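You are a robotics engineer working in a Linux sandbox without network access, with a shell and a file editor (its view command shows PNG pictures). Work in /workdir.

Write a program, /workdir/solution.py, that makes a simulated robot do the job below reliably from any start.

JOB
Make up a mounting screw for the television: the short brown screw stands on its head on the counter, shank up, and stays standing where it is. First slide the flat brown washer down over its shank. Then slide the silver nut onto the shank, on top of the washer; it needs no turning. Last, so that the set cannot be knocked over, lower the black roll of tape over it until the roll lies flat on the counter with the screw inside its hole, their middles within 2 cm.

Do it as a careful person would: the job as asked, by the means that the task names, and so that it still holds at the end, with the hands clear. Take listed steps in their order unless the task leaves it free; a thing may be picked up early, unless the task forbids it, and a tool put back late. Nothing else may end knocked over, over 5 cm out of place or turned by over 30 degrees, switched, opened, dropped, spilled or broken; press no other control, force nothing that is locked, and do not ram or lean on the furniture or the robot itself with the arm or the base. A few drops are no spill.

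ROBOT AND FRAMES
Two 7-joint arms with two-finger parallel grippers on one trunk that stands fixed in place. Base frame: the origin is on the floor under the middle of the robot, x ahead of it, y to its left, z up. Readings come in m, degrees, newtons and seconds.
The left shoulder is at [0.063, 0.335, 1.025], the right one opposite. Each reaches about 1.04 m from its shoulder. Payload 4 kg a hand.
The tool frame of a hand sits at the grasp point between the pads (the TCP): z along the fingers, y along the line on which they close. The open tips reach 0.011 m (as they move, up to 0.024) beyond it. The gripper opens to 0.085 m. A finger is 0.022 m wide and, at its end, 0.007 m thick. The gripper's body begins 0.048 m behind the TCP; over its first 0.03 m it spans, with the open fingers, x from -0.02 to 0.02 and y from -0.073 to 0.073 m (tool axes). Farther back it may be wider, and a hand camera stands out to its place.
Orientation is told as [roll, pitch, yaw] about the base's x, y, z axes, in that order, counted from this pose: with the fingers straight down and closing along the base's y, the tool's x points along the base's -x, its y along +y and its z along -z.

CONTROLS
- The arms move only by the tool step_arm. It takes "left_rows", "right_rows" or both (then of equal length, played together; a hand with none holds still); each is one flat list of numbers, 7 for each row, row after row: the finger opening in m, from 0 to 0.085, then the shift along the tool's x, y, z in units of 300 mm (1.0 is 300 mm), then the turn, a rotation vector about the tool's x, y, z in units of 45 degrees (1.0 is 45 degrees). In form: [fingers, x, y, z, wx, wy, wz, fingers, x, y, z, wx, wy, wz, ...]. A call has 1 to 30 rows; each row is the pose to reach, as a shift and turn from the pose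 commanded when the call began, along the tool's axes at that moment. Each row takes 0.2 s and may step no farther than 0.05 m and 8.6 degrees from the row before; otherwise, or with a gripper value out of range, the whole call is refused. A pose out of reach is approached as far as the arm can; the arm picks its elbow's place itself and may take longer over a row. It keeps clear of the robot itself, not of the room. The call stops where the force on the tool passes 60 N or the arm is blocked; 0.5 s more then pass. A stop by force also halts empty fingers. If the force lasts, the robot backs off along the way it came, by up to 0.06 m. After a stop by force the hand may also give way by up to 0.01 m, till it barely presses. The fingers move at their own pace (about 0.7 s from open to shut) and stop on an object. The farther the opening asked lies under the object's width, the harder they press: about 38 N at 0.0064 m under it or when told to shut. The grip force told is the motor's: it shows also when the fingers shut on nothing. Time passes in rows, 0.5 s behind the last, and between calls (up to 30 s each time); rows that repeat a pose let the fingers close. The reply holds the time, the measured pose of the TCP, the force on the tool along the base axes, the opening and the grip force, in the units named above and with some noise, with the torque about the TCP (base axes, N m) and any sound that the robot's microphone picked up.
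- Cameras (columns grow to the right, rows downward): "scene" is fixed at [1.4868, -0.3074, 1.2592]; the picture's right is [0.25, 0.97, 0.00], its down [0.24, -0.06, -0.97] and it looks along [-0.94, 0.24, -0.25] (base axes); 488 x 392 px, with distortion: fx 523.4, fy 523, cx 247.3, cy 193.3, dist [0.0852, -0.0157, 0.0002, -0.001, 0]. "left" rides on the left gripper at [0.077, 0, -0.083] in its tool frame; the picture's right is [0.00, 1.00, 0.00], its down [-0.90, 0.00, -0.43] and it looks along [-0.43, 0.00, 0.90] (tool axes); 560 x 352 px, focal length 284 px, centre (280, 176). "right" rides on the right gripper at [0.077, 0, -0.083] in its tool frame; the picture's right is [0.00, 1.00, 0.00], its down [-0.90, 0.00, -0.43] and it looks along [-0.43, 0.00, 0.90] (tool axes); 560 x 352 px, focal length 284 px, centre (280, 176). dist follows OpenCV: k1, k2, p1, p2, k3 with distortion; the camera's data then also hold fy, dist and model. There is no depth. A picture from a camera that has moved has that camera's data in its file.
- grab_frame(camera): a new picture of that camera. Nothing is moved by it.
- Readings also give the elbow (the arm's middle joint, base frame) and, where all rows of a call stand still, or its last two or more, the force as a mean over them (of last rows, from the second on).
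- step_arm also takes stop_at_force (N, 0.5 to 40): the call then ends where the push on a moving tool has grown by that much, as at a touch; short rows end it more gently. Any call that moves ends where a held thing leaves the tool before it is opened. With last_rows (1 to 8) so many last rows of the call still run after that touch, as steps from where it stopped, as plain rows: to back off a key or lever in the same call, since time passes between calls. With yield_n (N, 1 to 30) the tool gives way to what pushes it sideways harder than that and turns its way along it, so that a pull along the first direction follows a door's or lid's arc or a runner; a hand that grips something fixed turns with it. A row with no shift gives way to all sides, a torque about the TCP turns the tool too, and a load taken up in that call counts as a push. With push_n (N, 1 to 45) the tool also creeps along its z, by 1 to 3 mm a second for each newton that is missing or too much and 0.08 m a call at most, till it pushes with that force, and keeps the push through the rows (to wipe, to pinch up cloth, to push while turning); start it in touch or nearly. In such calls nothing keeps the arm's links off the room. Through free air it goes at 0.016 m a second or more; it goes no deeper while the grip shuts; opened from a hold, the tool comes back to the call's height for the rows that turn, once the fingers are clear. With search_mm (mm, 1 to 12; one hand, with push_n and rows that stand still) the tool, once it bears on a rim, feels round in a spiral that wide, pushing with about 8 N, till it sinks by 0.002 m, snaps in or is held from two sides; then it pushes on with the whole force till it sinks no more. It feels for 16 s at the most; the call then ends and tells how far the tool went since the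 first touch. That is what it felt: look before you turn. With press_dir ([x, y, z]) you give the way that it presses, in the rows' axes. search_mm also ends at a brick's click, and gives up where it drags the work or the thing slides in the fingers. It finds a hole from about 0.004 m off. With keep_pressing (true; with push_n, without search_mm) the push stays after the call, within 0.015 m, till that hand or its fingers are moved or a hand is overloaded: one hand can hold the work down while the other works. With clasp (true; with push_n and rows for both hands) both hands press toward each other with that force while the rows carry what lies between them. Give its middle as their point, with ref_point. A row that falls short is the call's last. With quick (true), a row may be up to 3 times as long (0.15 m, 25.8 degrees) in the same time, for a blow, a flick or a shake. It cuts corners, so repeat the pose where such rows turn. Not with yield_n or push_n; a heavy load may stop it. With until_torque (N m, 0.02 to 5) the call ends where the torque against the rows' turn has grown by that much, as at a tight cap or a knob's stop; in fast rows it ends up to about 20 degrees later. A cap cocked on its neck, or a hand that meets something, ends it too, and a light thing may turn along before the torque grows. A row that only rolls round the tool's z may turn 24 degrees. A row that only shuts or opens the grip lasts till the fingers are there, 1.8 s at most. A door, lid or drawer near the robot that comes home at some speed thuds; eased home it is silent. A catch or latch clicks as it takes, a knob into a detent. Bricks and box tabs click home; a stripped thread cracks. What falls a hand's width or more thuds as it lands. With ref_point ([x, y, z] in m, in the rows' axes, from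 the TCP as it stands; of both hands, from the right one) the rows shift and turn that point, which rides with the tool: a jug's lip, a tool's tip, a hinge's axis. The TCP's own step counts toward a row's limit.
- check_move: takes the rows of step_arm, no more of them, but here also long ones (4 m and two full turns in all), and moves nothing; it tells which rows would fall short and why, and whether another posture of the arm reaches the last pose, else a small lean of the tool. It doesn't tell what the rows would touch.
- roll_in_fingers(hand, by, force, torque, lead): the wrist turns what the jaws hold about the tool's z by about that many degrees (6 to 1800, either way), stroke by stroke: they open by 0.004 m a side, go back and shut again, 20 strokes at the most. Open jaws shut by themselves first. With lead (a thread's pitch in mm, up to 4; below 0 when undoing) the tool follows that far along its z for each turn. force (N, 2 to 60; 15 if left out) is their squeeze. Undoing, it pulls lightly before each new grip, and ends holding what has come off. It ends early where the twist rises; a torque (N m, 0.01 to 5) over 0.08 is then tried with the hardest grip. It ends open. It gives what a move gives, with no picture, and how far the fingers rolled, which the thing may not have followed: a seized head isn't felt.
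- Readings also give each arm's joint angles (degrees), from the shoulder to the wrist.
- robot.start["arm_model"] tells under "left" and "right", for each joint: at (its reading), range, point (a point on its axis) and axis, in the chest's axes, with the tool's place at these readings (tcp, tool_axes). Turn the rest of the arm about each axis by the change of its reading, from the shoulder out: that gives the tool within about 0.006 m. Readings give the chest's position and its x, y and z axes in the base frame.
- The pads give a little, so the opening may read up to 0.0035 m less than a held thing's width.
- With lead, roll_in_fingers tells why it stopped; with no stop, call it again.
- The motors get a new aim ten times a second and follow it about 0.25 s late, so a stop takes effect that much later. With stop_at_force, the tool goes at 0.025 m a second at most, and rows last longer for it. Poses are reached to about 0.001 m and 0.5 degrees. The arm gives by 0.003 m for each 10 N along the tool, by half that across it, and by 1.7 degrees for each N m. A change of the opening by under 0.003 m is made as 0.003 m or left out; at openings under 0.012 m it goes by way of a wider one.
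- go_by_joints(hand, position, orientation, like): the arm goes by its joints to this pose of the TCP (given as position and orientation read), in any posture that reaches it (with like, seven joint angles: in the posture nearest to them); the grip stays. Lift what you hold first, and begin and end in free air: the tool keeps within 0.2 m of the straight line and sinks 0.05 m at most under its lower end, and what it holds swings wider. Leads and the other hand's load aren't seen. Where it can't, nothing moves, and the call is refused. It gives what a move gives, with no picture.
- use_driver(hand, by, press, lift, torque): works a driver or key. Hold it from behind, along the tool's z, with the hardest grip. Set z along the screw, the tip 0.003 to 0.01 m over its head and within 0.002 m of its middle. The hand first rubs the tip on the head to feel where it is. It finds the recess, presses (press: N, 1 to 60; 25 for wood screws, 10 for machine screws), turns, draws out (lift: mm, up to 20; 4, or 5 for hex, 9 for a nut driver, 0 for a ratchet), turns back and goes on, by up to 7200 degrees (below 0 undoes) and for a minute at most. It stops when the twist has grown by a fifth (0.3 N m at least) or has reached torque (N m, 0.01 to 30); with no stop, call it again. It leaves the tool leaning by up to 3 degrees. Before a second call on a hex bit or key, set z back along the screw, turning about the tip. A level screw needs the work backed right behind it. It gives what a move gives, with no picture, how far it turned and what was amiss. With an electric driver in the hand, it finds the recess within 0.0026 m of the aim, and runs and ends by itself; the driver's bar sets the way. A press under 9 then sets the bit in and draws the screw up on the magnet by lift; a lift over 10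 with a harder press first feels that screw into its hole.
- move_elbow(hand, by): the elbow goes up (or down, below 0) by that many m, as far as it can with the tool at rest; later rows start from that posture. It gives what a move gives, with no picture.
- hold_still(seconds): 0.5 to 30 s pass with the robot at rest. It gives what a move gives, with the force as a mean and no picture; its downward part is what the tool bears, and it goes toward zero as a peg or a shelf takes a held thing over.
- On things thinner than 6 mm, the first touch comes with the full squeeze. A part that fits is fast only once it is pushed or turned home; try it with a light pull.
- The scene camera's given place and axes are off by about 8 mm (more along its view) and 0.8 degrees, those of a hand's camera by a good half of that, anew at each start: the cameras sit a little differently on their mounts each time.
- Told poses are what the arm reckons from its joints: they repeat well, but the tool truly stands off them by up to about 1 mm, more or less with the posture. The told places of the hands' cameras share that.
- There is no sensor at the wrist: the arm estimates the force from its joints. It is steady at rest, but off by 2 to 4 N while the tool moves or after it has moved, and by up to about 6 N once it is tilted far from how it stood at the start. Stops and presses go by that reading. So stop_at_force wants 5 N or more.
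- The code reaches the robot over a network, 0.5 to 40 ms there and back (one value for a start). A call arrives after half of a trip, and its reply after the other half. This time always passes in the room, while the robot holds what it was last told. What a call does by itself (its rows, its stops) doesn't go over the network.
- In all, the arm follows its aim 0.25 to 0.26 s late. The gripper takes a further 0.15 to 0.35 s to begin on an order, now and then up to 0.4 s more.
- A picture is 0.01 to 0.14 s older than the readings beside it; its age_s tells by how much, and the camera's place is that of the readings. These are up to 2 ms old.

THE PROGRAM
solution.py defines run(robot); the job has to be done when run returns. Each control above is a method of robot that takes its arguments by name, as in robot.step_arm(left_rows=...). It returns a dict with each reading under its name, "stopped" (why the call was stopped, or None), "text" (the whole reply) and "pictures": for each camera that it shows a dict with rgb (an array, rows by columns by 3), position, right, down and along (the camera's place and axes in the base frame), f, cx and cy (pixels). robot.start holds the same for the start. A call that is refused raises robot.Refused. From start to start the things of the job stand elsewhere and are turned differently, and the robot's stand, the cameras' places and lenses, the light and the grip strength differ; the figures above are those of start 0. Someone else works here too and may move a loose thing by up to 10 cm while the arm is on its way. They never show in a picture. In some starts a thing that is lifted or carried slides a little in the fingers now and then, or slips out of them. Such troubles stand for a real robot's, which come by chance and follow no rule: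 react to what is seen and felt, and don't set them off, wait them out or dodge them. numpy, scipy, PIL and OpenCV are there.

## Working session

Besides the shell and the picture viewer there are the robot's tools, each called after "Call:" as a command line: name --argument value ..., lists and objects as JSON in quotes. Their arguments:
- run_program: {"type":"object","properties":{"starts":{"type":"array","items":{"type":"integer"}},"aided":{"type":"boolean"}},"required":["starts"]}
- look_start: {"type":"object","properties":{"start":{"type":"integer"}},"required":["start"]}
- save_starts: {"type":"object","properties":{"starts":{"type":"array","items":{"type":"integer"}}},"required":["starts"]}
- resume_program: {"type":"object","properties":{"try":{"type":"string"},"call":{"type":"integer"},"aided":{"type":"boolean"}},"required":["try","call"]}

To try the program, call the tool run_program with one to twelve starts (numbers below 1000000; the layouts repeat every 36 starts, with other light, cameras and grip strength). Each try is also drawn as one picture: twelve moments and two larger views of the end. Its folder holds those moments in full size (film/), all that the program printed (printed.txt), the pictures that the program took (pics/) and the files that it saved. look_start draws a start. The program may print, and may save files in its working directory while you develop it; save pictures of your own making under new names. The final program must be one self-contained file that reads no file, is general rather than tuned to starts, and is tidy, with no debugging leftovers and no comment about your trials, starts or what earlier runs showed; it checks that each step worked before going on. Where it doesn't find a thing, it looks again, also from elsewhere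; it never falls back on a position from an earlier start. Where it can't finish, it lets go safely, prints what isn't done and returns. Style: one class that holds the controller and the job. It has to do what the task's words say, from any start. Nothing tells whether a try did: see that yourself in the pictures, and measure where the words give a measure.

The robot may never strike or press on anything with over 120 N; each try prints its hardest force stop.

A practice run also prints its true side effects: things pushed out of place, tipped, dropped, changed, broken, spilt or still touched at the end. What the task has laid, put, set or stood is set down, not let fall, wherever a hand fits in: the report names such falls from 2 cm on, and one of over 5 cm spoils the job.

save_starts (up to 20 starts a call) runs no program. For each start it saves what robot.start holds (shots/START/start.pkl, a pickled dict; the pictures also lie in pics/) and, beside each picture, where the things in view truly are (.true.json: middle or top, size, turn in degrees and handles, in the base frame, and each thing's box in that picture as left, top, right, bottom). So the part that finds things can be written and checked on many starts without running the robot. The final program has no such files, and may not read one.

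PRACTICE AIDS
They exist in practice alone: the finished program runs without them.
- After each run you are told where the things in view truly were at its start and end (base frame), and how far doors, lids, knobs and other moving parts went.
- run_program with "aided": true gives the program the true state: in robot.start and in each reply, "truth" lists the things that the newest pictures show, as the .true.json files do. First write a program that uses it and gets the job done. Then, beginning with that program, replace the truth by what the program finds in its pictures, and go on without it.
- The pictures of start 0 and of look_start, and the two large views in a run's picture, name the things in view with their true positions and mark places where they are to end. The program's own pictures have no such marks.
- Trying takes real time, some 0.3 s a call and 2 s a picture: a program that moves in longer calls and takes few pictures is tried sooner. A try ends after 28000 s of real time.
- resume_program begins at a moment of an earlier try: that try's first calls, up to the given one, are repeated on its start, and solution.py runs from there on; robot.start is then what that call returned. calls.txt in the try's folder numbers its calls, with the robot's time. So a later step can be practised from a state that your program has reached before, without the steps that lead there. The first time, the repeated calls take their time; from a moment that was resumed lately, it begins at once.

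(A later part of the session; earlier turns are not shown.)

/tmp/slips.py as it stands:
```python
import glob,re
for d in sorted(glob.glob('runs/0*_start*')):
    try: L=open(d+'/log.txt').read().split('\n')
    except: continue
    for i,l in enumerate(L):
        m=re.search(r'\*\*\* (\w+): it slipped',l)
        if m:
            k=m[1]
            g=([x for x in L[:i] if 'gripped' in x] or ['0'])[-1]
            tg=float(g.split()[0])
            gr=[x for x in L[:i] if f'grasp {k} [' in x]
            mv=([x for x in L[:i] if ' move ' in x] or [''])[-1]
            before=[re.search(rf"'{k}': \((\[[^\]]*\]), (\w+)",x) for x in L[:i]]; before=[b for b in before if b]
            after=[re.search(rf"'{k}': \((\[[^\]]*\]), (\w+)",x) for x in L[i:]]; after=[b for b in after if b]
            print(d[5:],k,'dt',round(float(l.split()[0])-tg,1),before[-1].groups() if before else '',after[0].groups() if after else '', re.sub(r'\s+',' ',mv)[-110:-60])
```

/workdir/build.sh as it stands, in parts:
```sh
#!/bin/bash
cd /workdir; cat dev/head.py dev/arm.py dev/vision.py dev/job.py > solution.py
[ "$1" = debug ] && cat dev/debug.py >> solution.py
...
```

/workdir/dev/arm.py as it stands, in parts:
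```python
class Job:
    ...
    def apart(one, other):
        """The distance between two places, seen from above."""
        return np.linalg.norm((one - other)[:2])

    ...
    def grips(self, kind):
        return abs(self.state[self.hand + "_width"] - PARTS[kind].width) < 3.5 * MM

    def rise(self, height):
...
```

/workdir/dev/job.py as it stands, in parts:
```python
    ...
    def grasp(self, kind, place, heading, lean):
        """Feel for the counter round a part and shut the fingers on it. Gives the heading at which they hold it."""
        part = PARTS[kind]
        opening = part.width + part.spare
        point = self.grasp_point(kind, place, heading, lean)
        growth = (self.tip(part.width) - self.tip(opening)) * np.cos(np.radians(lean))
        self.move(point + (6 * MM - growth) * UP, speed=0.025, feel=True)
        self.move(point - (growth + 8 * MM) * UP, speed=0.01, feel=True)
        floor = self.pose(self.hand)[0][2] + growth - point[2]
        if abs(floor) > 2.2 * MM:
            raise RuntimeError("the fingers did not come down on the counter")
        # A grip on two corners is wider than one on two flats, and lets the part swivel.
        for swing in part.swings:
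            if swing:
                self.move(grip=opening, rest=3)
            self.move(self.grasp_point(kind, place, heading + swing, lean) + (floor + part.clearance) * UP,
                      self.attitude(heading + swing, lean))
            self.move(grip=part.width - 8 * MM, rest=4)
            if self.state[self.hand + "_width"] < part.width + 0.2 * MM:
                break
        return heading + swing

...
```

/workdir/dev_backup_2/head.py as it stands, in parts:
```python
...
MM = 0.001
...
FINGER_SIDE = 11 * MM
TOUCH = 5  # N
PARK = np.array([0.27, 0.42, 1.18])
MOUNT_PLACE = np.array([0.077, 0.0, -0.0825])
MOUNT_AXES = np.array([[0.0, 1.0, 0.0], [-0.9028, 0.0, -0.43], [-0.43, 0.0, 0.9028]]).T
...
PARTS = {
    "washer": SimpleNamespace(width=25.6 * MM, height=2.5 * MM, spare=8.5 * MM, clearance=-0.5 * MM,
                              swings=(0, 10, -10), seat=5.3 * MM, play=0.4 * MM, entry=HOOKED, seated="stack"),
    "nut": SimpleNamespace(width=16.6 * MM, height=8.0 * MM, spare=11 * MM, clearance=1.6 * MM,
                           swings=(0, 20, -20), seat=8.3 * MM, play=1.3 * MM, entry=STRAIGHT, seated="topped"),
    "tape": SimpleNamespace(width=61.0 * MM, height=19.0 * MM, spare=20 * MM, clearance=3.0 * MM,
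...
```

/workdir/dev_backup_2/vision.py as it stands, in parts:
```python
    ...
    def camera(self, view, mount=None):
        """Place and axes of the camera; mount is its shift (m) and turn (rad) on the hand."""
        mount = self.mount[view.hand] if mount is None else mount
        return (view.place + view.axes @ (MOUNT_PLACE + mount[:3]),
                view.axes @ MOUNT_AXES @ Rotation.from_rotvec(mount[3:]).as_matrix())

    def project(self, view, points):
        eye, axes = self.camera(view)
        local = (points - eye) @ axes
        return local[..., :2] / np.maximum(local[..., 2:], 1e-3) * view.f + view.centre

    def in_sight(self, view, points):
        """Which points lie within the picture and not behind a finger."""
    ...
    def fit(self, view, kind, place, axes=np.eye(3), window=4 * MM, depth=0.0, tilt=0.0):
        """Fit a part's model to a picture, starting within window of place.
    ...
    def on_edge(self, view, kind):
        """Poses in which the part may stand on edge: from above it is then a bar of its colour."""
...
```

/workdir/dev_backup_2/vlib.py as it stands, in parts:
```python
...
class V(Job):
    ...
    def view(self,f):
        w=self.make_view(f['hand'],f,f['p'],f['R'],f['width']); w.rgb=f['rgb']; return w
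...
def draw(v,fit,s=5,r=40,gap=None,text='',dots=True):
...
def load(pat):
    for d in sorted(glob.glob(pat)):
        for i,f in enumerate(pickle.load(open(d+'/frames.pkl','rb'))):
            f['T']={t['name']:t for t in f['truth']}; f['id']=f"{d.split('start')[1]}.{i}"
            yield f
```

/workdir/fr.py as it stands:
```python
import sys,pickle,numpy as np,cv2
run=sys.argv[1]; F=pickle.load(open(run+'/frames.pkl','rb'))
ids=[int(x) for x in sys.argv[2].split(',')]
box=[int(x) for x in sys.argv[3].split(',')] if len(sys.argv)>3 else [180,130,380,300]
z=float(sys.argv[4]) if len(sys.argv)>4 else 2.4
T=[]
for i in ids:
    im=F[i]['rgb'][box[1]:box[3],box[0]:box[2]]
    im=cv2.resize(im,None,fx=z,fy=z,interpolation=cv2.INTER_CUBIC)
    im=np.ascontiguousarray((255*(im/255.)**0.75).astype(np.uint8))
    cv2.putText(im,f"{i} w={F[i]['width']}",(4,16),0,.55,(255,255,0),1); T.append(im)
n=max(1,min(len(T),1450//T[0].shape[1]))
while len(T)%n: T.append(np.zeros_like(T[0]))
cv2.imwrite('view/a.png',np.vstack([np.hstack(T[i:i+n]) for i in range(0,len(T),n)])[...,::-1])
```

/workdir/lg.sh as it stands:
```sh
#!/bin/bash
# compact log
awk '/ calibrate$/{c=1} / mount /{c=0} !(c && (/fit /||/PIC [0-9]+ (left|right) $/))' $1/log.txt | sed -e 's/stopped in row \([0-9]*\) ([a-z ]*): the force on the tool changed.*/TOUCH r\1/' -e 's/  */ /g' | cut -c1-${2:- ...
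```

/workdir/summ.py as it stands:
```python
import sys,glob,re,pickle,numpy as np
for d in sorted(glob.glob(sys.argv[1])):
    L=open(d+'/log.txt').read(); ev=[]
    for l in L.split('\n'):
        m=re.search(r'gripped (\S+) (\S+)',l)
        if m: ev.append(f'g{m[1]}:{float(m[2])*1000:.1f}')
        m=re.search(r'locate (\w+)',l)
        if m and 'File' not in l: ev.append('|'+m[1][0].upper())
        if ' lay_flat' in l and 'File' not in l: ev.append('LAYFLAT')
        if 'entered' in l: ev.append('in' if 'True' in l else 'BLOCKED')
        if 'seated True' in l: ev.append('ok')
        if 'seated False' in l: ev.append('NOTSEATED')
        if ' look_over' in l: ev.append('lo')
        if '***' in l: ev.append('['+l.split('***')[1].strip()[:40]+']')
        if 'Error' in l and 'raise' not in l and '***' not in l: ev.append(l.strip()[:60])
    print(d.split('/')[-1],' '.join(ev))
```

```bash
cd /workdir; cat > /tmp/pl.py <<'EOF'
def sub(path, old, new, n=1):
    s=open(path).read()
    assert s.count(old)==n, (path, s.count(old), old[:60])
    open(path,'w').write(s.replace(old,new))
def between(path, a, b, new):
    s=open(path).read()
    assert s.count(a)==1 and s.count(b)==1, (path,a,b,s.count(a),s.count(b))
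    i,j=s.index(a),s.index(b)
    open(path,'w').write(s[:i]+new+s[j:])
H,A,V,J='dev/head.py','dev/arm.py','dev/vision.py','dev/job.py'
EOF
cp /tmp/pl.py dev/pl.py
cat > /tmp/p2.py <<'EOF'
exec(open('/workdir/dev/pl.py').read())
sub(H,"TOUCH = 5  # N\n","TOUCH = 5  # N\nSQUEEZE = 2.5 * MM  # under a part's width; a harder grip shoots a slipping part away like a pip\n")
sub(J,"part.width - 8 * MM","part.width - SQUEEZE",2)
sub(A,'''        return abs(self.state[self.hand + "_width"] - PARTS[kind].width) < 3.5 * MM
''','''        return (abs(self.state[self.hand + "_width"] - PARTS[kind].width) < 3.5 * MM
                and self.state[self.hand + "_grasp_force"] > 2)
''')
EOF
python3 /tmp/p2.py && ./build.sh debug
```

```text
994 solution.py
```

Call:
run_program --starts '[13,17,0,10,8,18]' --aided true

```text
start 13: the program ran to its end; ended at 316 s after 219 calls; force stops 0; side effects: none; picture: runs/024_start13/film.png
truly, at the start (base frame, m): tube washer middle [0.588, 0.073, 0.901], turned -72.0 degrees; tube screw middle [0.524, 0.238, 0.911], turned -90.0 degrees; nut middle [0.468, -0.357, 0.904], turned -79.0 degrees; insulating tape middle [0.723, -0.12, 0.909], turned -149.0 degrees; counter front strip top [0.51, 0.025, 0.9], turned -90.0 degrees
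truly, at the end (base frame, m): tube washer middle [0.525, 0.238, 0.908], turned -57.0 degrees; tube screw middle [0.525, 0.238, 0.911], turned -90.0 degrees; nut middle [0.527, 0.237, 0.913], turned -13.0 degrees; insulating tape middle [0.525, 0.238, 0.909], turned -112.0 degrees; counter front strip top [0.51, 0.025, 0.9], turned -90.0 degrees; enamel mug middle [0.47, -0.605, 0.94], turned -180.0 degrees; lid middle [0.59, -0.605, 1.11], turned -90.0 degrees; water bottle middle [0.59, -0.605, 1.006], turned -90.0 degrees; kettle lid middle [0.478, -0.755, 1.037], turned 180.0 degrees
nut: it slipped out of the fingers
tape: it slipped out of the fingers
tape: it slipped out of the fingers
tape: it slipped out of the fingers
Done: washer and nut are on the screw, and the tape lies round it.

start 17: the program ran to its end; ended at 356 s after 263 calls; force stops 0; side effects: none; picture: runs/024_start17/film.png
truly, at the start (base frame, m): tube washer middle [0.572, -0.096, 0.901], turned -87.0 degrees; tube screw middle [0.516, -0.208, 0.911], turned -90.0 degrees; nut middle [0.429, -0.173, 0.904], turned -116.0 degrees; insulating tape middle [0.869, -0.272, 0.909], turned 97.0 degrees; counter front strip top [0.56, 0.025, 0.9], turned -90.0 degrees; lid middle [0.64, -0.605, 1.11], turned -90.0 degrees; enamel mug middle [0.52, -0.605, 0.94], turned 180.0 degrees
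truly, at the end (base frame, m): tube washer middle [0.516, -0.208, 0.908], turned -89.0 degrees; tube screw middle [0.517, -0.208, 0.911], turned -92.0 degrees; nut middle [0.428, -0.174, 0.904], turned -118.0 degrees; insulating tape middle [0.869, -0.272, 0.909], turned 97.0 degrees; counter front strip top [0.56, 0.025, 0.9], turned -90.0 degrees; enamel mug middle [0.52, -0.605, 0.94], turned 180.0 degrees; lid middle [0.64, -0.605, 1.11], turned -90.0 degrees; kettle lid middle [0.528, -0.755, 1.037], turned 180.0 degrees
washer: it is no longer where it was
washer: it slipped out of the fingers
nut: the fingers did not take it
nut: it is no longer where it was
nut: the fingers did not take it
nut: the fingers did not take it
nut: the fingers did not take it
nut: it is no longer where it was
nut: the fingers did not take it
nut: the fingers did not take it
nut: it is no longer where it was
nut: it is no longer where it was
Not done: nut, tape not in place; no way was found to bring the nut onto the screw

start 0: the program ran to its end; ended at 267 s after 208 calls; force stops 0; side effects: nut tipped; picture: runs/024_start0/film.png
truly, at the start (base frame, m): tube washer middle [0.606, 0.117, 0.901], turned 55.0 degrees; tube screw middle [0.501, 0.189, 0.911], turned -90.0 degrees; nut middle [0.489, 0.061, 0.904], turned 131.0 degrees; insulating tape middle [0.743, -0.255, 0.909], turned -43.0 degrees; counter front strip top [0.56, 0.075, 0.9], turned -90.0 degrees
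truly, at the end (base frame, m): tube washer middle [0.503, 0.187, 0.908], turned 57.0 degrees; tube screw middle [0.503, 0.187, 0.911], turned -91.0 degrees; nut middle [0.503, 0.186, 0.913], turned -78.0 degrees; insulating tape middle [0.502, 0.187, 0.909], turned 0.0 degrees; counter front strip top [0.56, 0.075, 0.9], turned -90.0 degrees; enamel mug middle [0.52, -0.555, 0.94], turned -180.0 degrees
nut: it slipped out of the fingers
nut: it slipped out of the fingers
Done: washer and nut are on the screw, and the tape lies round it.

start 10: the program ran to its end; ended at 299 s after 212 calls; force stops 0; side effects: none; picture: runs/024_start10/film.png
truly, at the start (base frame, m): tube washer middle [0.459, 0.238, 0.901], turned 168.0 degrees; tube screw middle [0.432, 0.156, 0.911], turned -90.0 degrees; nut middle [0.436, -0.147, 0.904], turned 93.0 degrees; insulating tape middle [0.726, -0.098, 0.909], turned 10.0 degrees; counter front strip top [0.46, 0.025, 0.9], turned -90.0 degrees
truly, at the end (base frame, m): tube washer middle [0.432, 0.156, 0.908], turned -160.0 degrees; tube screw middle [0.432, 0.156, 0.911], turned -89.0 degrees; nut middle [0.433, 0.156, 0.913], turned 94.0 degrees; insulating tape middle [0.432, 0.156, 0.909], turned 22.0 degrees; counter front strip top [0.46, 0.025, 0.9], turned -90.0 degrees
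tape: it slipped out of the fingers
tape: it slipped out of the fingers
Done: washer and nut are on the screw, and the tape lies round it.

start 8: the program ran to its end; ended at 356 s after 249 calls; force stops 0; side effects: none; picture: runs/024_start8/film.png
truly, at the start (base frame, m): tube washer middle [0.563, 0.309, 0.901], turned 15.0 degrees; tube screw middle [0.531, -0.06, 0.911], turned -90.0 degrees; nut middle [0.367, -0.145, 0.904], turned -5.0 degrees; insulating tape middle [0.713, -0.236, 0.909], turned 118.0 degrees; counter front strip top [0.46, 0.075, 0.9], turned -90.0 degrees
truly, at the end (base frame, m): tube washer middle [0.532, -0.061, 0.908], turned -26.0 degrees; tube screw middle [0.532, -0.061, 0.911], turned -90.0 degrees; nut middle [0.533, -0.061, 0.913], turned 19.0 degrees; insulating tape middle [0.532, -0.06, 0.909], turned 138.0 degrees; counter front strip top [0.46, 0.075, 0.9], turned -90.0 degrees; lid middle [0.54, -0.555, 1.11], turned -90.0 degrees; water bottle middle [0.54, -0.555, 1.006], turned -90.0 degrees
washer: it slipped out of the fingers
nut: it slipped out of the fingers
tape: it slipped out of the fingers
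Done: washer and nut are on the screw, and the tape lies round it.

start 18: the program ran to its end; ended at 176 s after 127 calls; force stops 0; side effects: none; picture: runs/024_start18/film.png
truly, at the start (base frame, m): tube washer middle [0.633, 0.027, 0.901], turned -155.0 degrees; tube screw middle [0.569, -0.259, 0.911], turned -90.0 degrees; nut middle [0.605, -0.361, 0.904], turned -4.0 degrees; insulating tape middle [0.817, -0.308, 0.909], turned -79.0 degrees; counter front strip top [0.51, -0.025, 0.9], turned -90.0 degrees; cross-head screwdriver middle [0.876, 0.23, 0.913], turned 16.0 degrees; flat screwdriver middle [0.827, 0.337, 0.912], turned 32.0 degrees; black rag middle [0.904, 0.053, 0.91], its own corners [[0.748, 0.068, 0.903], [0.897, -0.096, 0.903], [1.063, 0.06, 0.901], [0.903, 0.104, 0.908]], 60% lying open; lid middle [0.59, -0.655, 1.11], turned -90.0 degrees
truly, at the end (base frame, m): nut middle [0.57, -0.258, 0.913], turned 8.0 degrees; insulating tape middle [0.57, -0.258, 0.909], turned -71.0 degrees; counter front strip top [0.51, -0.025, 0.9], turned -90.0 degrees; enamel mug middle [0.47, -0.655, 0.94], turned 180.0 degrees; lid middle [0.59, -0.655, 1.11], turned -90.0 degrees; water bottle middle [0.59, -0.655, 1.006], turned -90.0 degrees
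Done: washer and nut are on the screw, and the tape lies round it.
```

```bash
cd /workdir; python3 /tmp/slips.py | grep ^024; python3 summ.py 'runs/024_*'; ./lg.sh runs/024_start17 | awk '/locate nut/{c=1} c' | head -60
```

```text
024_start0 nut dt 2.5 ('[0.489, 0.061, 0.904]', '0') ('[0.481, 0.0, 0.904]', '180')  -0.5, -0.8] 0.0136 stopped in row 3 (left hand): 
024_start0 nut dt 2.5 ('[0.481, 0.0, 0.904]', '180') ('[0.482, 0.001, 0.904]', '180') , -0.1, -2.0] 0.014 stopped in row 3 (left hand): 
024_start10 tape dt 4.8 ('[0.726, -0.098, 0.91]', '0') ('[0.513, 0.051, 0.909]', '0') , -0.3, 0.5] 0.0583 stopped in row 10 (right hand)
024_start10 tape dt 2.3 ('[0.513, 0.051, 0.91]', '0') ('[0.51, 0.052, 0.909]', '0') 4, 0.4, 0.5] 0.0589 stopped in row 3 (left hand): 
024_start13 nut dt 5.0 ('[0.468, -0.357, 0.904]', '0') ('[0.5, -0.007, 0.904]', '0') , -1.0, 0.9] 0.0129 stopped in row 12 (right hand)
024_start13 tape dt 4.6 ('[0.723, -0.12, 0.91]', '0') ('[0.591, 0.061, 0.909]', '0') , 0.1, -1.1] 0.0584 stopped in row 10 (right hand)
024_start13 tape dt 2.4 ('[0.59, 0.061, 0.91]', '0') ('[0.59, 0.06, 0.909]', '0') 5, 2.0, 1.5] 0.0564 stopped in row 3 (left hand): 
024_start13 tape dt 2.7 ('[0.59, 0.06, 0.91]', '0') ('[0.59, 0.059, 0.909]', '0') 0, 1.6, 1.6] 0.0584 stopped in row 3 (left hand): 
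024_start17 washer dt 3.7 ('[0.633, -0.106, 0.902]', '0') ('[0.565, -0.159, 0.901]', '0')  -0.9, -1.2] 0.0229 stopped in row 5 (right hand):
024_start8 washer dt 4.4 ('[0.484, 0.294, 0.902]', '0') ('[0.503, 0.04, 0.901]', '0')  -0.3, -0.8] 0.0223 stopped in row 9 (left hand): 
024_start8 nut dt 3.8 ('[0.367, -0.145, 0.904]', '0') ('[0.474, -0.013, 0.904]', '0') 2, 2.0, -1.2] 0.014 stopped in row 5 (left hand): 
024_start8 tape dt 2.3 ('[0.713, -0.237, 0.91]', '0') ('[0.713, -0.236, 0.909]', '0')  -0.2, -1.6] 0.0583 stopped in row 3 (right hand):
024_start0 |W g0:25.6 in ok |N g0:16.4 [nut: it slipped out of the fingers] |N lo g0:16.0 [nut: it slipped out of the fingers] |N lo g0:16.0 in in BLOCKED in in ok |T g0:60.8 in ok ok [Done: washer and nut are on the screw, a]
024_start10 |W g-10:25.7 in ok |N g0:16.1 in ok |T g0:61.1 [tape: it slipped out of the fingers] NOTSEATED |T lo g0:61.1 [tape: it slipped out of the fingers] |T lo g0:60.5 in ok ok [Done: washer and nut are on the screw, a]
024_start13 |W g0:25.5 in ok |N g0:16.3 [nut: it slipped out of the fingers] |N lo g0:16.1 in ok |T g0:60.5 [tape: it slipped out of the fingers] |T lo g0:62.1 [tape: it slipped out of the fingers] |T lo g0:61.6 [tape: it slipped out of the fingers] |T lo g0:61.2 in ok ok [Done: washer and nut are on the screw, a]
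024_start17 |W [washer: it is no longer where it was] |W lo g-10:26.0 [washer: it slipped out of the fingers] NOTSEATED |W lo g0:25.7 in ok |N g0:16.4 [nut: the fingers did not take it] |N lo [nut: it is no longer where it was] |N lo g0:16.4 [nut: the fingers did not take it] |N lo g0:16.1 [nut: the fingers did not take it] |N lo g0:16.4 [nut: the fingers did not take it] |N lo [nut: it is no longer where it was] |N lo g0:16.4 [nut: the fingers did not take it] |N lo g0:16.1 [nut: the fingers did not take it] |N lo [nut: it is no longer where it was] |N lo [nut: it is no longer where it was] [Not done: nut, tape not in place; no way]
024_start18 |W g10:25.5 in ok |N g0:16.3 in ok |T lo lo lo g0:61.1 in ok ok [Done: washer and nut are on the screw, a]
024_start8 |W g0:25.6 [washer: it slipped out of the fingers] NOTSEATED |W lo g0:25.6 in ok |N g0:16.4 [nut: it slipped out of the fingers] NOTSEATED |N lo g0:16.0 in ok |T g0:60.8 [tape: it slipped out of the fingers] |T lo g0:60.8 in ok ok [Done: washer and nut are on the screw, a]
 188.0 locate nut
 188.0 find nut
 188.0 inspect nut [ 0.43 -0.17 0.9 ]
 190.2 PIC 28 right 
 190.2 fit nut [ 429.01 -173.33 900.65] 0.78
 190.2 pick
 190.2 grasp right [3.01 0. ]
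 192.7 PIC 29 right 
 192.7 fit nut [ 429.01 -173.52 900.39] 0.62
 192.7 grasp nut [ 0.43 -0.17 0.9 ]
 194.3 move [-0.11 -0.48 -0.06] [-0.5, -0.3, 0.6] 0.0279 
 196.0 move [ 0.19 -0.28 7.84] [-0.3, -1.4, 1.3] 0.0279 TOUCH r6
 203.1 gripped 0 0.0164 [-0.7, -1.0, -0.4]
 204.1 PIC 30 right 
 204.1 fit nut [ 430.86 -171.46 900. ] 0.31
 204.1 *** nut: the fingers did not take it
 204.1 put_back nut
 204.1 release nut
 207.1 locate nut
 207.1 find nut
 207.1 look_over [ 0.43 -0.17 0.9 ]
 210.3 PIC 31 right {'nut': ([0.429, -0.174, 0.904], 0)}
 210.3 hints {'nut': [(0.84, [0.429, -0.174])], 'tape': []}
 210.3 inspect nut [ 0.43 -0.17 0.9 ]
 213.9 PIC 32 right 
 213.9 fit nut [ 428.66 -173.96 900.18] 0.78
 213.9 pick
 213.9 grasp right [2.18 0. ]
 216.5 PIC 33 right 
 216.5 fit nut [ 428.49 -173.74 900.53] 0.55
 216.5 *** nut: it is no longer where it was
 216.5 put_back nut
 216.5 release nut
 219.5 locate nut
 219.5 find nut
 219.5 look_over [ 0.43 -0.17 0.9 ]
 222.0 PIC 34 right 
 222.0 hints {'nut': [(0.85, [0.429, -0.174])], 'tape': []}
 222.0 inspect nut [ 0.43 -0.17 0.9 ]
 224.8 PIC 35 right 
 224.8 fit nut [ 428.8 -173.77 900.69] 0.76
 224.8 pick
 224.8 grasp right [2.32 0. ]
 227.4 PIC 36 right 
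 227.4 fit nut [ 428.5 -173.95 900.54] 0.63
 227.4 grasp nut [ 0.43 -0.17 0.9 ]
 229.1 move [-0.1 -0.75 -0.46] [0.9, -1.1, 0.4] 0.0279 
 230.6 move [-0.1 0.05 7.94] [0.0, -0.9, 1.1] 0.0279 TOUCH r5
 233.2 gripped 0 0.0164 [0.1, -1.0, -0.8]
 234.2 PIC 37 right 
 234.2 fit nut [ 429.88 -174.45 900. ] 0.34
 234.2 *** nut: the fingers did not take it
 234.2 put_back nut
 234.2 release nut
 237.1 locate nut
 237.1 find nut
 237.1 look_over [ 0.43 -0.17 0.9 ]
 239.8 PIC 38 right 
 239.8 hints {'nut': [(0.77, [0.429, -0.174])], 'tape': []}
 239.8 inspect nut [ 0.43 -0.17 0.9 ]
```

```bash
cd /workdir; python3 fr.py runs/024_start17 28,29,30 200,150,360,300 3
```

```text
(no output)
```

View /workdir/view/a.png

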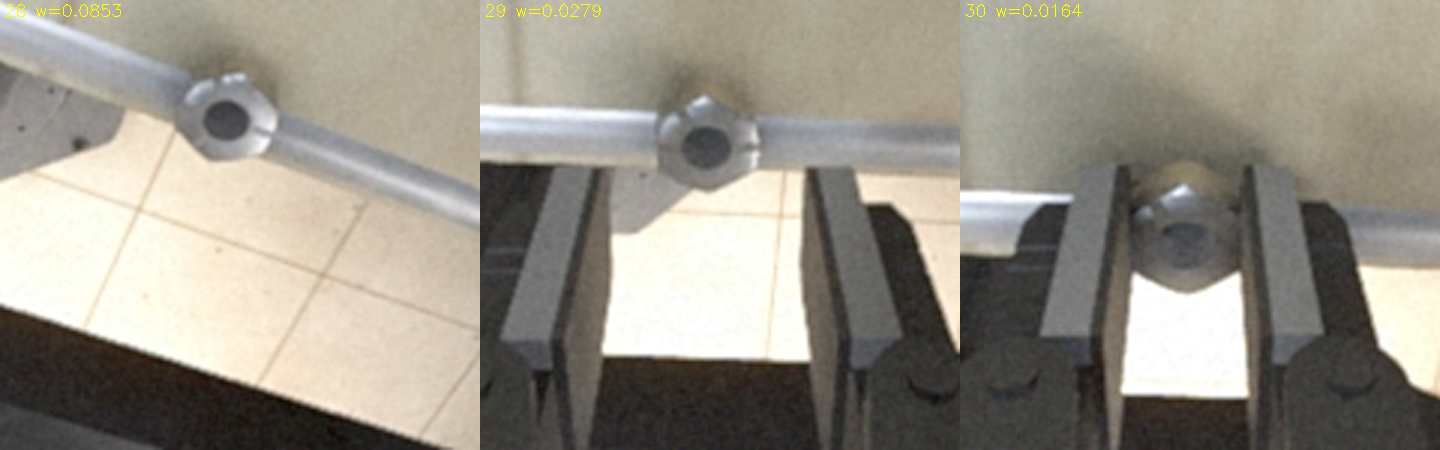

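```bash
cd /workdir; cat > dev/scores.py <<'EOF'
import glob,re,sys,collections,numpy as np
S=collections.defaultdict(list)
for pat in sys.argv[1:]:
  for d in sorted(glob.glob(pat)):
    stack={}; n=0; lastctx=None
    for l in open(d+'/log.txt'):
        m=re.match(r'\s*[\d.]+ (\s*)(\S+)(.*)',l)
        if not m: continue
        depth=len(m[1])//2; w=m[2]
        if w=='fit':
            k=m[3].split()[0]; sc=float(m[3].split()[-1]); c=stack.get(depth-1,'')
            n=n+1 if c==lastctx else 1; lastctx=c
            S[(k,c,n if c=='pick' else 0)].append((sc,d.split('/')[-1].replace('_start','.')))
        elif w in('find','locate','lay_flat','inspect','pick','take_aim','thread','put_back','is_seated','calibrate','find_askew'):
            stack[depth]=w; lastctx=None
for k,v in sorted(S.items()):
    v.sort(); a=np.array([x[0] for x in v])
    print(k,len(v),'pct',np.percentile(a,[5,25,50,75]).round(2),' low:',' '.join(f'{s}@{d}' for s,d in v[:5]))
EOF
python3 dev/scores.py 'runs/019*' 'runs/021*' 'runs/023*' 'runs/024*'
```

```text
('nut', 'inspect', 0) 51 pct [0.76 0.79 0.83 0.88]  low: 0.23@023.7 0.74@023.10 0.75@024.8 0.76@023.10 0.76@024.17
('nut', 'is_seated', 0) 6 pct [0.6  0.61 0.66 0.71]  low: 0.6@019.31 0.6@019.4 0.63@019.4 0.68@019.31 0.72@019.18
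('nut', 'pick', 1) 46 pct [0.59 0.76 0.81 0.86]  low: 0.55@024.17 0.56@024.17 0.59@024.17 0.6@024.17 0.62@024.17
('nut', 'pick', 2) 42 pct [0.31 0.81 0.86 0.87]  low: 0.31@024.17 0.31@024.17 0.31@024.17 0.33@024.17 0.34@024.17
('nut', 'take_aim', 0) 34 pct [0.24 0.64 0.72 0.82]  low: 0.21@019.18 0.21@019.18 0.25@019.18 0.47@019.18 0.57@021.1
('screw', 'calibrate', 0) 832 pct [0.87 0.97 1.   1.  ]  low: 0.57@023.14 0.68@023.2 0.83@019.18 0.83@023.9 0.83@023.9
('screw', 'inspect', 0) 24 pct [0.85 0.99 1.   1.  ]  low: 0.65@024.8 0.85@023.3 0.86@019.8 0.87@021.3 0.95@023.11
('screw', 'take_aim', 0) 61 pct [0.97 1.   1.   1.  ]  low: 0.95@023.11 0.96@021.11 0.96@021.11 0.97@019.4 0.97@019.8
('stack', 'calibrate', 0) 352 pct [0.86 0.93 0.97 1.  ]  low: 0.69@023.14 0.72@023.14 0.74@023.14 0.77@024.13 0.79@024.13
('stack', 'is_seated', 0) 158 pct [0.27 0.32 0.37 0.44]  low: 0.22@021.1 0.23@021.10 0.24@021.1 0.25@023.10 0.25@023.14
('stack', 'take_aim', 0) 41 pct [0.96 1.   1.   1.  ]  low: 0.94@019.4 0.94@024.0 0.96@019.31 0.97@019.18 0.99@019.4
('tape', 'inspect', 0) 21 pct [0.96 0.97 0.98 0.98]  low: 0.96@024.0 0.96@024.10 0.96@024.13 0.97@024.0 0.97@024.10
('tape', 'is_seated', 0) 13 pct [0.03 0.67 0.95 0.98]  low: 0.02@024.10 0.03@024.10 0.03@024.10 0.67@021.1 0.91@024.8
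('tape', 'pick', 1) 16 pct [0.92 0.96 0.98 0.98]  low: 0.91@019.18 0.92@024.18 0.94@019.31 0.96@024.10 0.96@024.13
('tape', 'pick', 2) 16 pct [0.55 0.74 0.89 0.93]  low: 0.48@021.1 0.58@019.4 0.65@024.8 0.69@024.8 0.75@019.8
('tape', 'take_aim', 0) 10 pct [0.75 0.84 0.9  0.93]  low: 0.72@019.4 0.79@019.8 0.82@019.31 0.89@021.1 0.89@024.10
('topped', 'is_seated', 0) 66 pct [0.17 0.24 0.32 0.42]  low: 0.14@021.0 0.16@021.1 0.17@021.1 0.17@023.14 0.18@021.1
('washer', 'inspect', 0) 131 pct [0.26 0.81 0.96 0.99]  low: 0.0@024.10 0.04@024.8 0.06@019.4 0.09@023.14 0.11@023.11
('washer', 'pick', 1) 71 pct [0.51 0.93 0.96 0.99]  low: 0.02@023.10 0.07@019.31 0.07@021.7 0.16@024.17 0.86@023.11
('washer', 'pick', 2) 67 pct [0.72 0.8  0.93 0.98]  low: 0.56@023.3 0.65@021.7 0.71@021.0 0.71@023.0 0.73@021.11
('washer', 'take_aim', 0) 122 pct [0.22 0.31 0.58 1.  ]  low: 0.17@023.14 0.18@019.31 0.18@023.10 0.19@024.18 0.21@021.1
```

```bash
cd /workdir; for s in 0 8 10 13 17 18; do echo -n "$s: "; grep -h " held \[" runs/024_start$s/log.txt | sed 's/.* w //' | tr '\n' ';' | cut -c1-230; echo; done; for s in 0 10; do echo -n "old $s: "; grep -h " held \[" runs/023_start$s/log.txt | sed 's/.* w //' | tr '\n' ';' | cut -c1-230; echo; done; ./lg.sh runs/024_start0 | awk '/locate nut/{c=1} c' | grep -v "PIC [0-9]* [a-z]* $" | head -90 | tail -62
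```

```text
0: 0.0256 17.7;0.0256 18.2;0.0164 18.6;0.016 17.8;0.016 18.6;0.016 18.1;0.016 17.6;0.016 18.1;0.016 17.8;0.016 18.1;0.0608 18.1;0.0608 18.4;

8: 0.0256 4.7;0.0256 5.4;0.0256 5.0;0.0164 4.2;0.016 4.0;0.016 3.3;0.0608 4.4;0.0608 4.6;0.0608 4.9;

10: 0.0257 19.2;0.0257 19.1;0.0161 17.5;0.0161 17.5;0.0611 18.7;0.0611 19.0;0.0605 19.3;0.0605 18.8;

13: 0.0255 4.3;0.0255 3.6;0.0163 4.8;0.0161 3.3;0.0161 3.1;0.0605 4.0;0.0621 5.0;0.0616 5.9;0.0612 5.3;0.0612 4.8;

17: 0.026 5.6;0.0257 5.7;0.0257 5.2;

18: 0.0255 18.7;0.0255 17.9;0.0163 18.2;0.0163 18.7;0.0611 18.2;0.0611 17.7;

old 0: 0.0256 37.6;0.0256 37.0;0.0256 37.0;0.0256 37.0;0.026 37.1;0.026 37.3;0.0256 37.1;0.0256 37.1;0.0256 36.7;0.016 23.1;

old 10: 0.0257 28.2;0.0257 28.8;0.0257 28.4;0.0257 27.9;0.0257 27.8;0.0257 28.1;0.0257 28.1;0.0257 28.2;0.0164 21.2;0.0164 21.0;0.0161 20.8;0.0161 22.2;0.0161 22.4;

 117.8 move [-0.06 0.11 -0.56] [-0.1, -0.2, -0.8] 0.0276 
 119.7 move [0.54 0.01 8.14] [0.7, -0.5, 0.6] 0.0276 TOUCH r7
 122.6 gripped 0 0.016 [-0.1, -1.1, -2.2]
 123.6 fit nut [481.05 0.68 900. ] 0.87
 123.6 held [ 0.03 -0.08 25.9 ] tilt [0. 0.] w 0.016 17.8
 125.1 move [-0.1 0.2 0.5] [0.1, -0.1, -2.0] 0.014 stopped in row 3 (left hand): the held thing left the tool; the commanded pose is now the 
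 125.1 *** nut: it slipped out of the fingers
 125.1 put_back nut
 125.1 release nut
 127.5 locate nut
 127.5 find nut
 127.5 look_over [0.48 0. 0.9 ]
 130.0 PIC 22 left {'nut': ([0.482, 0.001, 0.904], 180)}
 130.0 hints {'nut': [(0.96, [0.482, 0.001])], 'tape': [(0.99, [0.74, -0.26])]}
 130.0 inspect nut [0.48 0. 0.9 ]
 132.9 fit nut [481.56 0.81 899.75] 0.83
 132.9 pick
 132.9 grasp left [-52.59 0. ]
 135.9 fit nut [481.65 1.09 899.17] 0.83
 135.9 grasp nut [0.48 0. 0.9 ]
 137.5 move [ 0.15 0.01 -0.36] [0.9, -0.9, -1.0] 0.0276 
 139.4 move [0.35 0.11 8.14] [0.8, -0.7, -0.4] 0.0276 TOUCH r7
 142.3 gripped 0 0.016 [-0.2, -0.9, -1.2]
 143.3 fit nut [482.17 1.12 900. ] 0.92
 143.3 held [ 0.16 -0.04 25.8 ] tilt [0. 0.] w 0.016 18.6
 144.5 thread
 144.5 take_aim
 147.3 PIC 26 left {'nut': ([0.477, 0.196, 0.935], 180)}
 147.3 fit nut [475.37 196.31 928.7 ] 0.71
 147.3 held [-1.85 -0.16 25.8 ] tilt [-0.91 -2.56] w 0.016 18.1
 147.3 fit stack [501.42 188.04 900.91] 1.0
 147.3 enter [0.5 0.19 0.92]
 149.1 move [ 0.24 0.22 -0.58] part-screw [ 0.34 0.3 26.11] [-1.0, -0.4, 0.0] 0.016 
 150.8 move [0.14 0.12 1.22] part-screw [ 0.25 0.24 19.51] [-1.4, 0.1, 3.0] 0.016 
 150.8 entered True
 152.0 move [ 0.39 -0.22 15.22] part-screw [ 0.74 0.1 19.51] [-0.9, 0.1, 0.9] 0.016 TOUCH r3
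 153.4 move [ 0.19 -0.22 15.12] part-screw [ 0.54 0.1 19.41] [-0.6, -1.0, 0.2] 0.016 TOUCH r4
 154.5 take_aim
 156.3 PIC 27 left {'nut': ([0.48, 0.195, 0.936], 178)}
 156.3 fit nut [477.15 195.96 929.31] 0.71
 156.3 held [-1.99 -0.25 25.79] tilt [-0.59 0.84] w 0.016 17.6
 156.3 fit stack [501.55 187.63 900.77] 1.0
 156.3 enter [0.5 0.19 0.92]
 158.1 move [ 0.13 -0.09 0.53] part-screw [ 0.26 -0.18 27.22] [-0.5, 0.0, -1.3] 0.016 
 159.8 move [ 0.13 -0.09 1.33] part-screw [ 0.04 -0.11 19.64] [0.0, -1.3, 0.7] 0.016 
 159.8 entered True
 161.0 move [ 0.39 0.11 15.33] part-screw [ 0.34 -0.01 19.64] [-0.9, -0.7, 0.0] 0.016 TOUCH r3
 162.3 move [ 0.29 0.21 15.33] part-screw [ 0.24 0.09 19.64] [-0.3, 0.1, -0.4] 0.016 TOUCH r3
 163.4 take_aim
 165.2 fit nut [477.84 195.88 929.54] 0.72
 165.2 held [-1.97 -0.31 25.79] tilt [-0.08 -1.03] w 0.016 18.1
 165.2 fit stack [501.74 187.4 900.82] 1.0
 165.2 enter [0.5 0.19 0.92]
 167.0 move [-0.03 0.44 0.34] part-screw [ 0.19 -0.68 27.03] [0.3, -0.3, -0.6] 0.016 
 168.7 move [-0.03 0.44 1.44] part-screw [ 0.21 -0.64 19.73] [0.4, 1.1, 0.4] 0.016 
 168.7 entered False
 169.8 take_aim
 171.6 PIC 29 left {'nut': ([0.481, 0.195, 0.936], 177)}
 171.6 fit nut [478.31 196.12 929.45] 0.72
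 171.6 held [-2.12 -0.4 25.79] tilt [ 1.63 -1. ] w 0.016 17.8
 171.6 fit stack [501.98 187.65 900.7 ] 1.0
 171.6 enter [0.5 0.19 0.92]
```

```bash
cd /workdir; cat > dev/slides.py <<'EOF'
import glob,re,sys,numpy as np,pickle
np.set_printoptions(suppress=True,precision=1,linewidth=200)
for pat in sys.argv[1:]:
  for d in sorted(glob.glob(pat)):
    L=open(d+'/log.txt').read().split('\n'); out=[]
    F=pickle.load(open(d+'/frames.pkl','rb'))
    prev=None
    for i,f in enumerate(F):
        T={t['name'].split()[-1]:t for t in f['truth']}
        if f['tag'].endswith('pick') and f['width']<.07:
            prev={k:(np.array(T[k]['centre'])-f['p'])@f['R'] for k in T if k in('nut','washer','tape')}
        if f['tag'].endswith('take_aim') and f['held'] and prev:
            k=f['held']['kind']
            if k in T and k in prev:
                now=(np.array(T[k]['centre'])-f['p'])@f['R']; dd=(now-prev[k])*1000
                out.append(f"{k[0]}{dd}t{T[k]['tilt']}" if np.abs(dd).max()>1.3 or 3<T[k]['tilt']<177 else k[0]); prev[k]=now
    print(d[5:],' '.join(out))
EOF
python3 dev/slides.py 'runs/018*' 'runs/019*' 'runs/021*' 'runs/023*' 'runs/024*' 2>&1 | tail -50
```

```text
018_start13 w n t
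018_start16 w n n t
018_start17 w n n n t
018_start18 w w n n n n n n n n
018_start27 w n t
018_start31 w w[ 0.3  0.9 -0.5]t27 w n t
018_start5 w w n t
018_start7 w n t
019_start18 w w n n n n t
019_start31 w n t
019_start4 w n t
019_start8 w n t
021_start0 w w w n
021_start1 w w w w n n n n t
021_start10 w w
021_start11 w w w w n n n
021_start3 w w w
021_start7 w w w
023_start0 w w w w
023_start10 w w w w n[-0.2  0.1 -2. ]t0 n
023_start11 w w w w n n n
023_start14 w w w w n
023_start2 w w w w n
023_start3 w w w w n n
023_start7 w w w w n[-0.2  0.7  1.6]t2
023_start9 w w w
024_start0 w n[-0.4 -0.6 -2.3]t180 n n n n t
024_start10 w n t
024_start13 w n t
024_start17 w
024_start18 w n t
024_start8 w n t
```

```bash
cd /workdir; cat > dev/t_flip2.py <<'EOF'
exec(open('/workdir/dev/vlib.py').read())
import os
v=V(); T=[]
for pat in ('runs/024_start0','runs/018_start17','runs/023_start11'):
  row=[]
  for f in load(pat):
    if 'nut' not in f['T']: continue
    t=f['T']['nut']
    if f['tag'].endswith('pick') and .02<f['width']<.03 and t['centre'][2]<.905:
        w=v.view(f); v.mount[f['hand']]=f['mount']
        r=v.fit(w,'nut',np.r_[t['centre'][:2],.9])
        c=draw(v,r,s=5,r=28,text=f"{f['id']} tilt {t['tilt']}",dots=False); row.append(c)
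  T.append(np.hstack((row+[np.zeros_like(row[0])]*5)[:5]))
cv2.imwrite('view/a.png',np.vstack(T))
EOF
python3 dev/t_flip2.py
```

```text
(no output)
```

View /workdir/view/a.png

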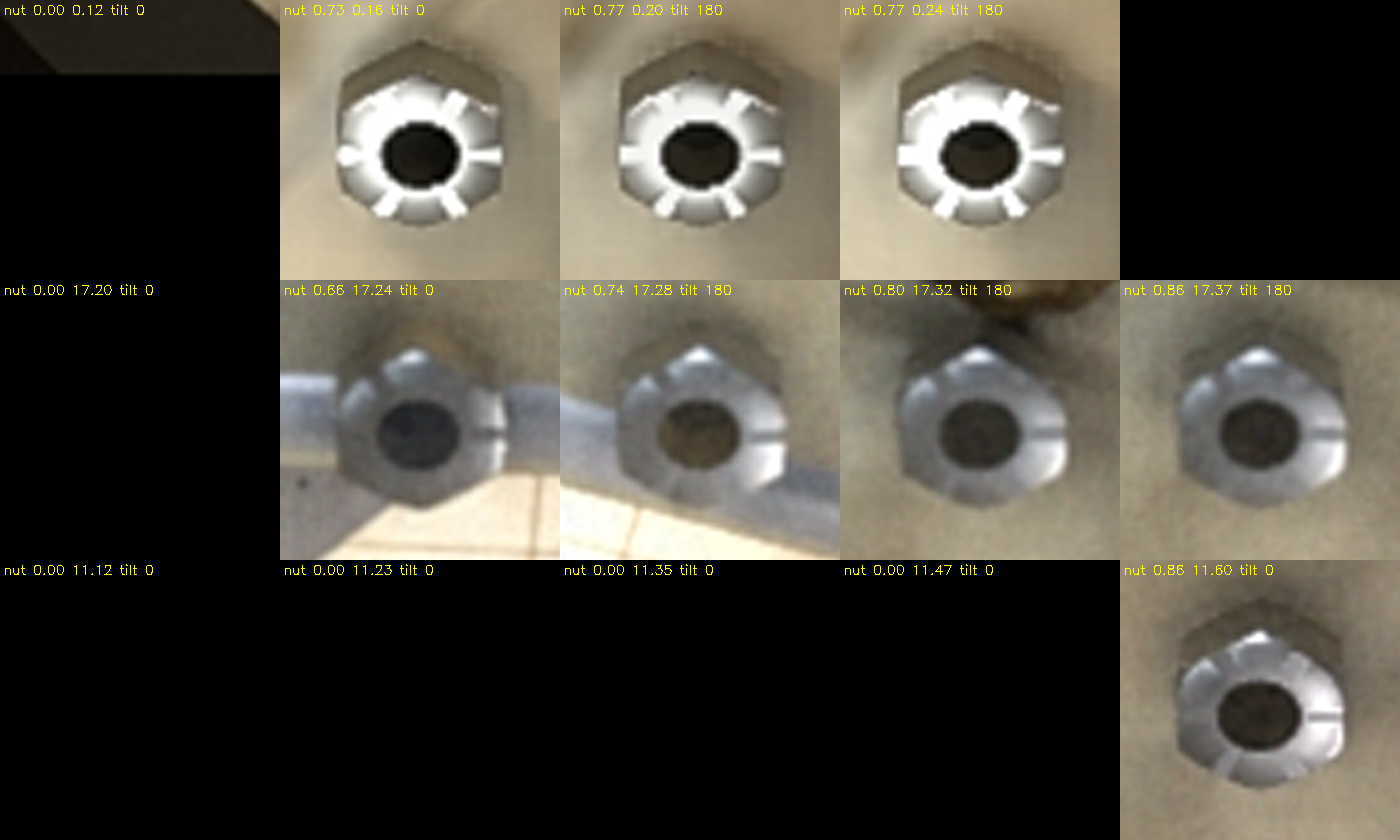

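```bash
cd /workdir; ./lg.sh runs/023_start9 | grep -v -e " fit " -e "hints" -e "park" -e "PIC [0-9]* [a-z]* $" -e "look_over" | awk '/DROP washer 0.66/{c=1} c' | head -48; cat > dev/t_side.py <<'EOF'
exec(open('/workdir/dev/vlib.py').read())
v=V(); T=[]
for s in (3,7,2,14,11,10,0):
  row=[]
  for f in load(f'runs/023_start{s}'):
    if 'nut' not in f['T']: continue
    t=f['T']['nut']
    if 80<t['tilt']<100 and (f['tag'].endswith('look_over') or f['tag'].endswith('find_askew')):
        w=v.view(f); v.mount[f['hand']]=f['mount']; c=np.array(t['centre'])
        u=v.project(w,c)
        if not v.in_sight(w,c[None])[0]: continue
        dist=np.linalg.norm(v.camera(w)[0]-c)
        if dist>.26: continue
        oe=[(round(float(o.score),2),round(v.apart(o.middle,c)*1000)) for o in v.on_edge(w,'nut')]
        print(f['id'],f['tag'][-12:],round(dist,2),oe)
        r=SimpleNamespace(view=w,place=c,kind='nut',axes=np.eye(3),score=0)
        row.append(draw(v,r,s=200/(2*(6/dist)),r=6/dist,text=f['id'],dots=False)[:199,:199])
  T.append(np.hstack((row+[np.zeros((199,199,3),np.uint8)]*7)[:7]))
cv2.imwrite('view/a.png',np.vstack(T))
print(t)
EOF
python3 dev/t_side.py
```

```text
 248.3 *** DROP washer 0.66 -> [-12. 8. 13.] 90 screw tilt 0
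 248.3 *** washer: dropped
 248.3 put_back washer
 248.3 release washer
 249.9 is_seated washer
 268.2 seated False
 268.2 find_askew washer
 270.0 askew 0.69 [-18.07 9.88 5.24] tilt 22 dir 134
 270.0 lay_flat washer
 277.6 move [-0.22 0. -0.83] [-1.0, 0.5, -0.8] 0.046 
 279.6 release washer
 282.4 locate washer
 282.4 find washer
 285.3 PIC 46 left {'washer': ([0.491, 0.12, 0.913], 90)}
 346.2 find_on_edge washer
 359.3 calibrate
 359.3 mount [ 2.3 -1.38 -5.63] [ 0.1 0.35 -0.07] [506.95 117.14 900. ]
 365.4 calibrate
 390.8 mount [3.11 3. 3.45] [ 0.03 0.1 -0.05] [507.5 117.52 900. ]
 396.6 calibrate
 396.6 mount [3.11 3. 3.45] [ 0.03 0.1 -0.05] [507.5 117.52 900. ]
 399.4 lay_flat washer
 403.3 move [ 0.84 0.57 27.81] [-0.3, 0.8, 3.1] 0.0452 TOUCH r6
 405.2 release washer
 407.1 *** washer: it had to be laid flat
 407.1 put_back washer
 407.1 release washer
 408.7 locate washer
 408.7 find washer
 460.3 find_on_edge washer
 460.3 calibrate
 460.3 mount [ 2.3 -1.38 -5.63] [ 0.1 0.35 -0.07] [507.5 117.52 900. ]
 477.0 calibrate
 477.0 mount [3.11 3. 3.45] [ 0.03 0.1 -0.05] [507.5 117.52 900. ]
 479.6 lay_flat washer
 484.4 move [-0.66 0.3 27.11] [0.3, 1.7, 2.6] 0.0452 TOUCH r6
 486.6 release washer
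 488.7 *** washer: it had to be laid flat
 488.7 put_back washer
 488.7 release washer
 490.2 locate washer
 490.2 find washer
 542.8 find_on_edge washer
 542.8 calibrate
 542.8 mount [ 2.3 -1.38 -5.63] [ 0.1 0.35 -0.07] [507.5 117.52 900. ]
 561.8 calibrate
 561.8 mount [3.11 3. 3.45] [ 0.03 0.1 -0.05] [507.5 117.52 900. ]
 564.3 lay_flat washer
3.73 find_askew 0.18 [(0.09, 0), (-0.7, 184), (-0.76, 161), (-0.67, 169)]
3.74 find_askew 0.16 [(0.02, 3)]
3.75 find_askew 0.16 [(0.06, 1)]
3.95 e/find_askew 0.18 [(0.13, 1), (-0.69, 181), (-0.75, 159)]
3.96 e/find_askew 0.16 [(0.0, 3)]
3.97 e/find_askew 0.16 [(0.07, 1)]
7.59 find_askew 0.17 [(-0.22, 5), (-0.7, 144), (-0.71, 123)]
7.60 find_askew 0.17 [(-0.0, 2), (-0.84, 99), (-0.84, 102), (-0.96, 99)]
7.61 find_askew 0.16 [(-0.17, 3), (-0.16, 122), (-0.18, 131)]
7.90 e/find_askew 0.17 [(-0.23, 5), (-0.7, 145), (-0.7, 124)]
7.91 e/find_askew 0.17 [(0.03, 3), (-0.81, 100)]
7.92 e/find_askew 0.16 [(-0.12, 4), (-0.16, 132), (-0.15, 121)]
2.58 find_askew 0.16 [(0.14, 5), (-0.59, 56), (-0.59, 62)]
2.59 find_askew 0.17 [(0.27, 2), (0.07, 110), (0.1, 109), (-0.42, 48)]
2.60 find_askew 0.15 [(-0.3, 3), (-0.48, 74), (-0.84, 177), (-0.11, 114)]
2.74 ge/look_over 0.26 [(0.14, 1), (-0.46, 187), (-0.75, 116), (-0.46, 160), (-0.7, 110)]
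2.75 ge/look_over 0.26 [(0.11, 3), (-0.38, 188), (-0.4, 159), (-0.33, 127), (-0.72, 115)]
2.80 e/find_askew 0.16 [(0.13, 5), (-0.46, 56)]
2.81 e/find_askew 0.17 [(0.28, 2), (0.1, 110)]
2.82 e/find_askew 0.15 [(-0.33, 3), (-0.43, 74), (-0.54, 83), (-0.04, 111)]
14.68 find_askew 0.17 [(0.14, 1), (-0.91, 169), (-1.02, 145)]
14.69 find_askew 0.14 [(-0.07, 4), (-0.38, 115), (-0.36, 107), (0.08, 106)]
14.70 find_askew 0.16 [(0.22, 1)]
14.71 nd/look_over 0.26 [(0.19, 1), (0.13, 182), (0.16, 218), (-0.8, 114), (-0.08, 114)]
14.72 nd/look_over 0.26 [(0.18, 2), (-0.75, 114), (-0.02, 118), (0.11, 181), (0.12, 200)]
14.84 ge/look_over 0.25 [(0.16, 2), (-0.04, 118), (0.19, 206), (-0.76, 113), (0.11, 181)]
14.85 ge/look_over 0.26 [(0.2, 2), (0.19, 206), (-0.06, 119), (-0.56, 111), (-0.79, 113)]
14.86 ge/look_over 0.26 [(0.19, 2), (0.18, 209), (-0.07, 119), (-0.79, 113), (-0.6, 111)]
14.87 ge/look_over 0.26 [(0.18, 2), (-0.06, 119), (0.19, 206), (-0.74, 112), (0.16, 197)]
14.90 e/find_askew 0.16 [(0.09, 1), (-0.92, 169), (-0.99, 151)]
14.91 e/find_askew 0.14 [(-0.06, 4), (-0.3, 116), (-0.62, 107), (0.07, 106)]
14.92 e/find_askew 0.16 [(0.23, 1)]
11.94 find_askew 0.17 [(0.28, 1), (-0.94, 87), (-1.04, 143)]
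11.95 find_askew 0.14 [(-0.24, 53), (0.11, 46), (-0.12, 21)]
11.96 find_askew 0.15 [(0.41, 1), (-0.1, 73), (0.07, 73), (0.13, 57)]
11.97 nd/look_over 0.25 [(0.32, 1), (-0.27, 71), (-0.45, 99), (-0.2, 152), (-0.36, 54)]
11.98 nd/look_over 0.26 [(0.22, 2), (-0.56, 147), (-0.15, 55), (0.06, 70)]
11.110 ge/look_over 0.25 [(0.28, 1), (-0.66, 168), (-0.27, 152), (0.08, 70), (0.01, 159)]
11.111 ge/look_over 0.25 [(0.29, 1), (-0.64, 169), (-0.24, 152), (-0.94, 80), (0.12, 77)]
11.112 ge/look_over 0.25 [(0.28, 2), (-0.62, 168), (-0.25, 152), (-0.91, 82), (0.06, 69)]
11.116 e/find_askew 0.17 [(0.31, 2), (-0.96, 87), (-1.02, 141)]
11.117 e/find_askew 0.14 [(-0.22, 53), (0.1, 46), (-0.12, 21), (-0.59, 48)]
11.118 e/find_askew 0.15 [(0.44, 1), (-0.1, 73), (0.11, 57), (0.03, 73)]
10.81 find_askew 0.16 [(0.39, 2), (-0.21, 69), (-0.42, 73)]
10.82 find_askew 0.14 [(-0.19, 1), (-0.46, 79), (0.1, 103)]
10.83 find_askew 0.16 [(0.35, 2), (0.16, 117), (-0.54, 96)]
10.84 nd/look_over 0.26 [(0.08, 1), (-0.05, 112), (0.19, 159), (-0.73, 131), (0.08, 110)]
10.98 ge/look_over 0.25 [(0.08, 3), (-0.55, 118), (-0.05, 118), (-0.27, 120), (0.28, 140)]
10.100 ge/look_over 0.26 [(0.08, 2), (-0.08, 118), (-0.6, 118), (-0.27, 120), (0.24, 141)]
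10.103 e/find_askew 0.16 [(0.45, 2), (-0.21, 69)]
10.104 e/find_askew 0.14 [(-0.19, 1), (-0.47, 80), (0.07, 104)]
10.105 e/find_askew 0.16 [(0.33, 3), (0.18, 117), (-0.55, 96)]
0.62 nd/look_over 0.26 [(0.45, 2), (-0.86, 190), (-0.37, 43), (0.22, 170), (0.16, 71)]
0.75 ge/look_over 0.26 [(0.42, 1), (-0.84, 160), (0.15, 74), (0.17, 119), (-0.15, 140)]
{'name': 'nut', 'centre': [0.446, -0.288, 0.004], 'size': [0.019, 0.016, 0.008], 'yaw': 113.0, 'tilt': 0, 'foot_top_z': [0.0, 0.008]}
```

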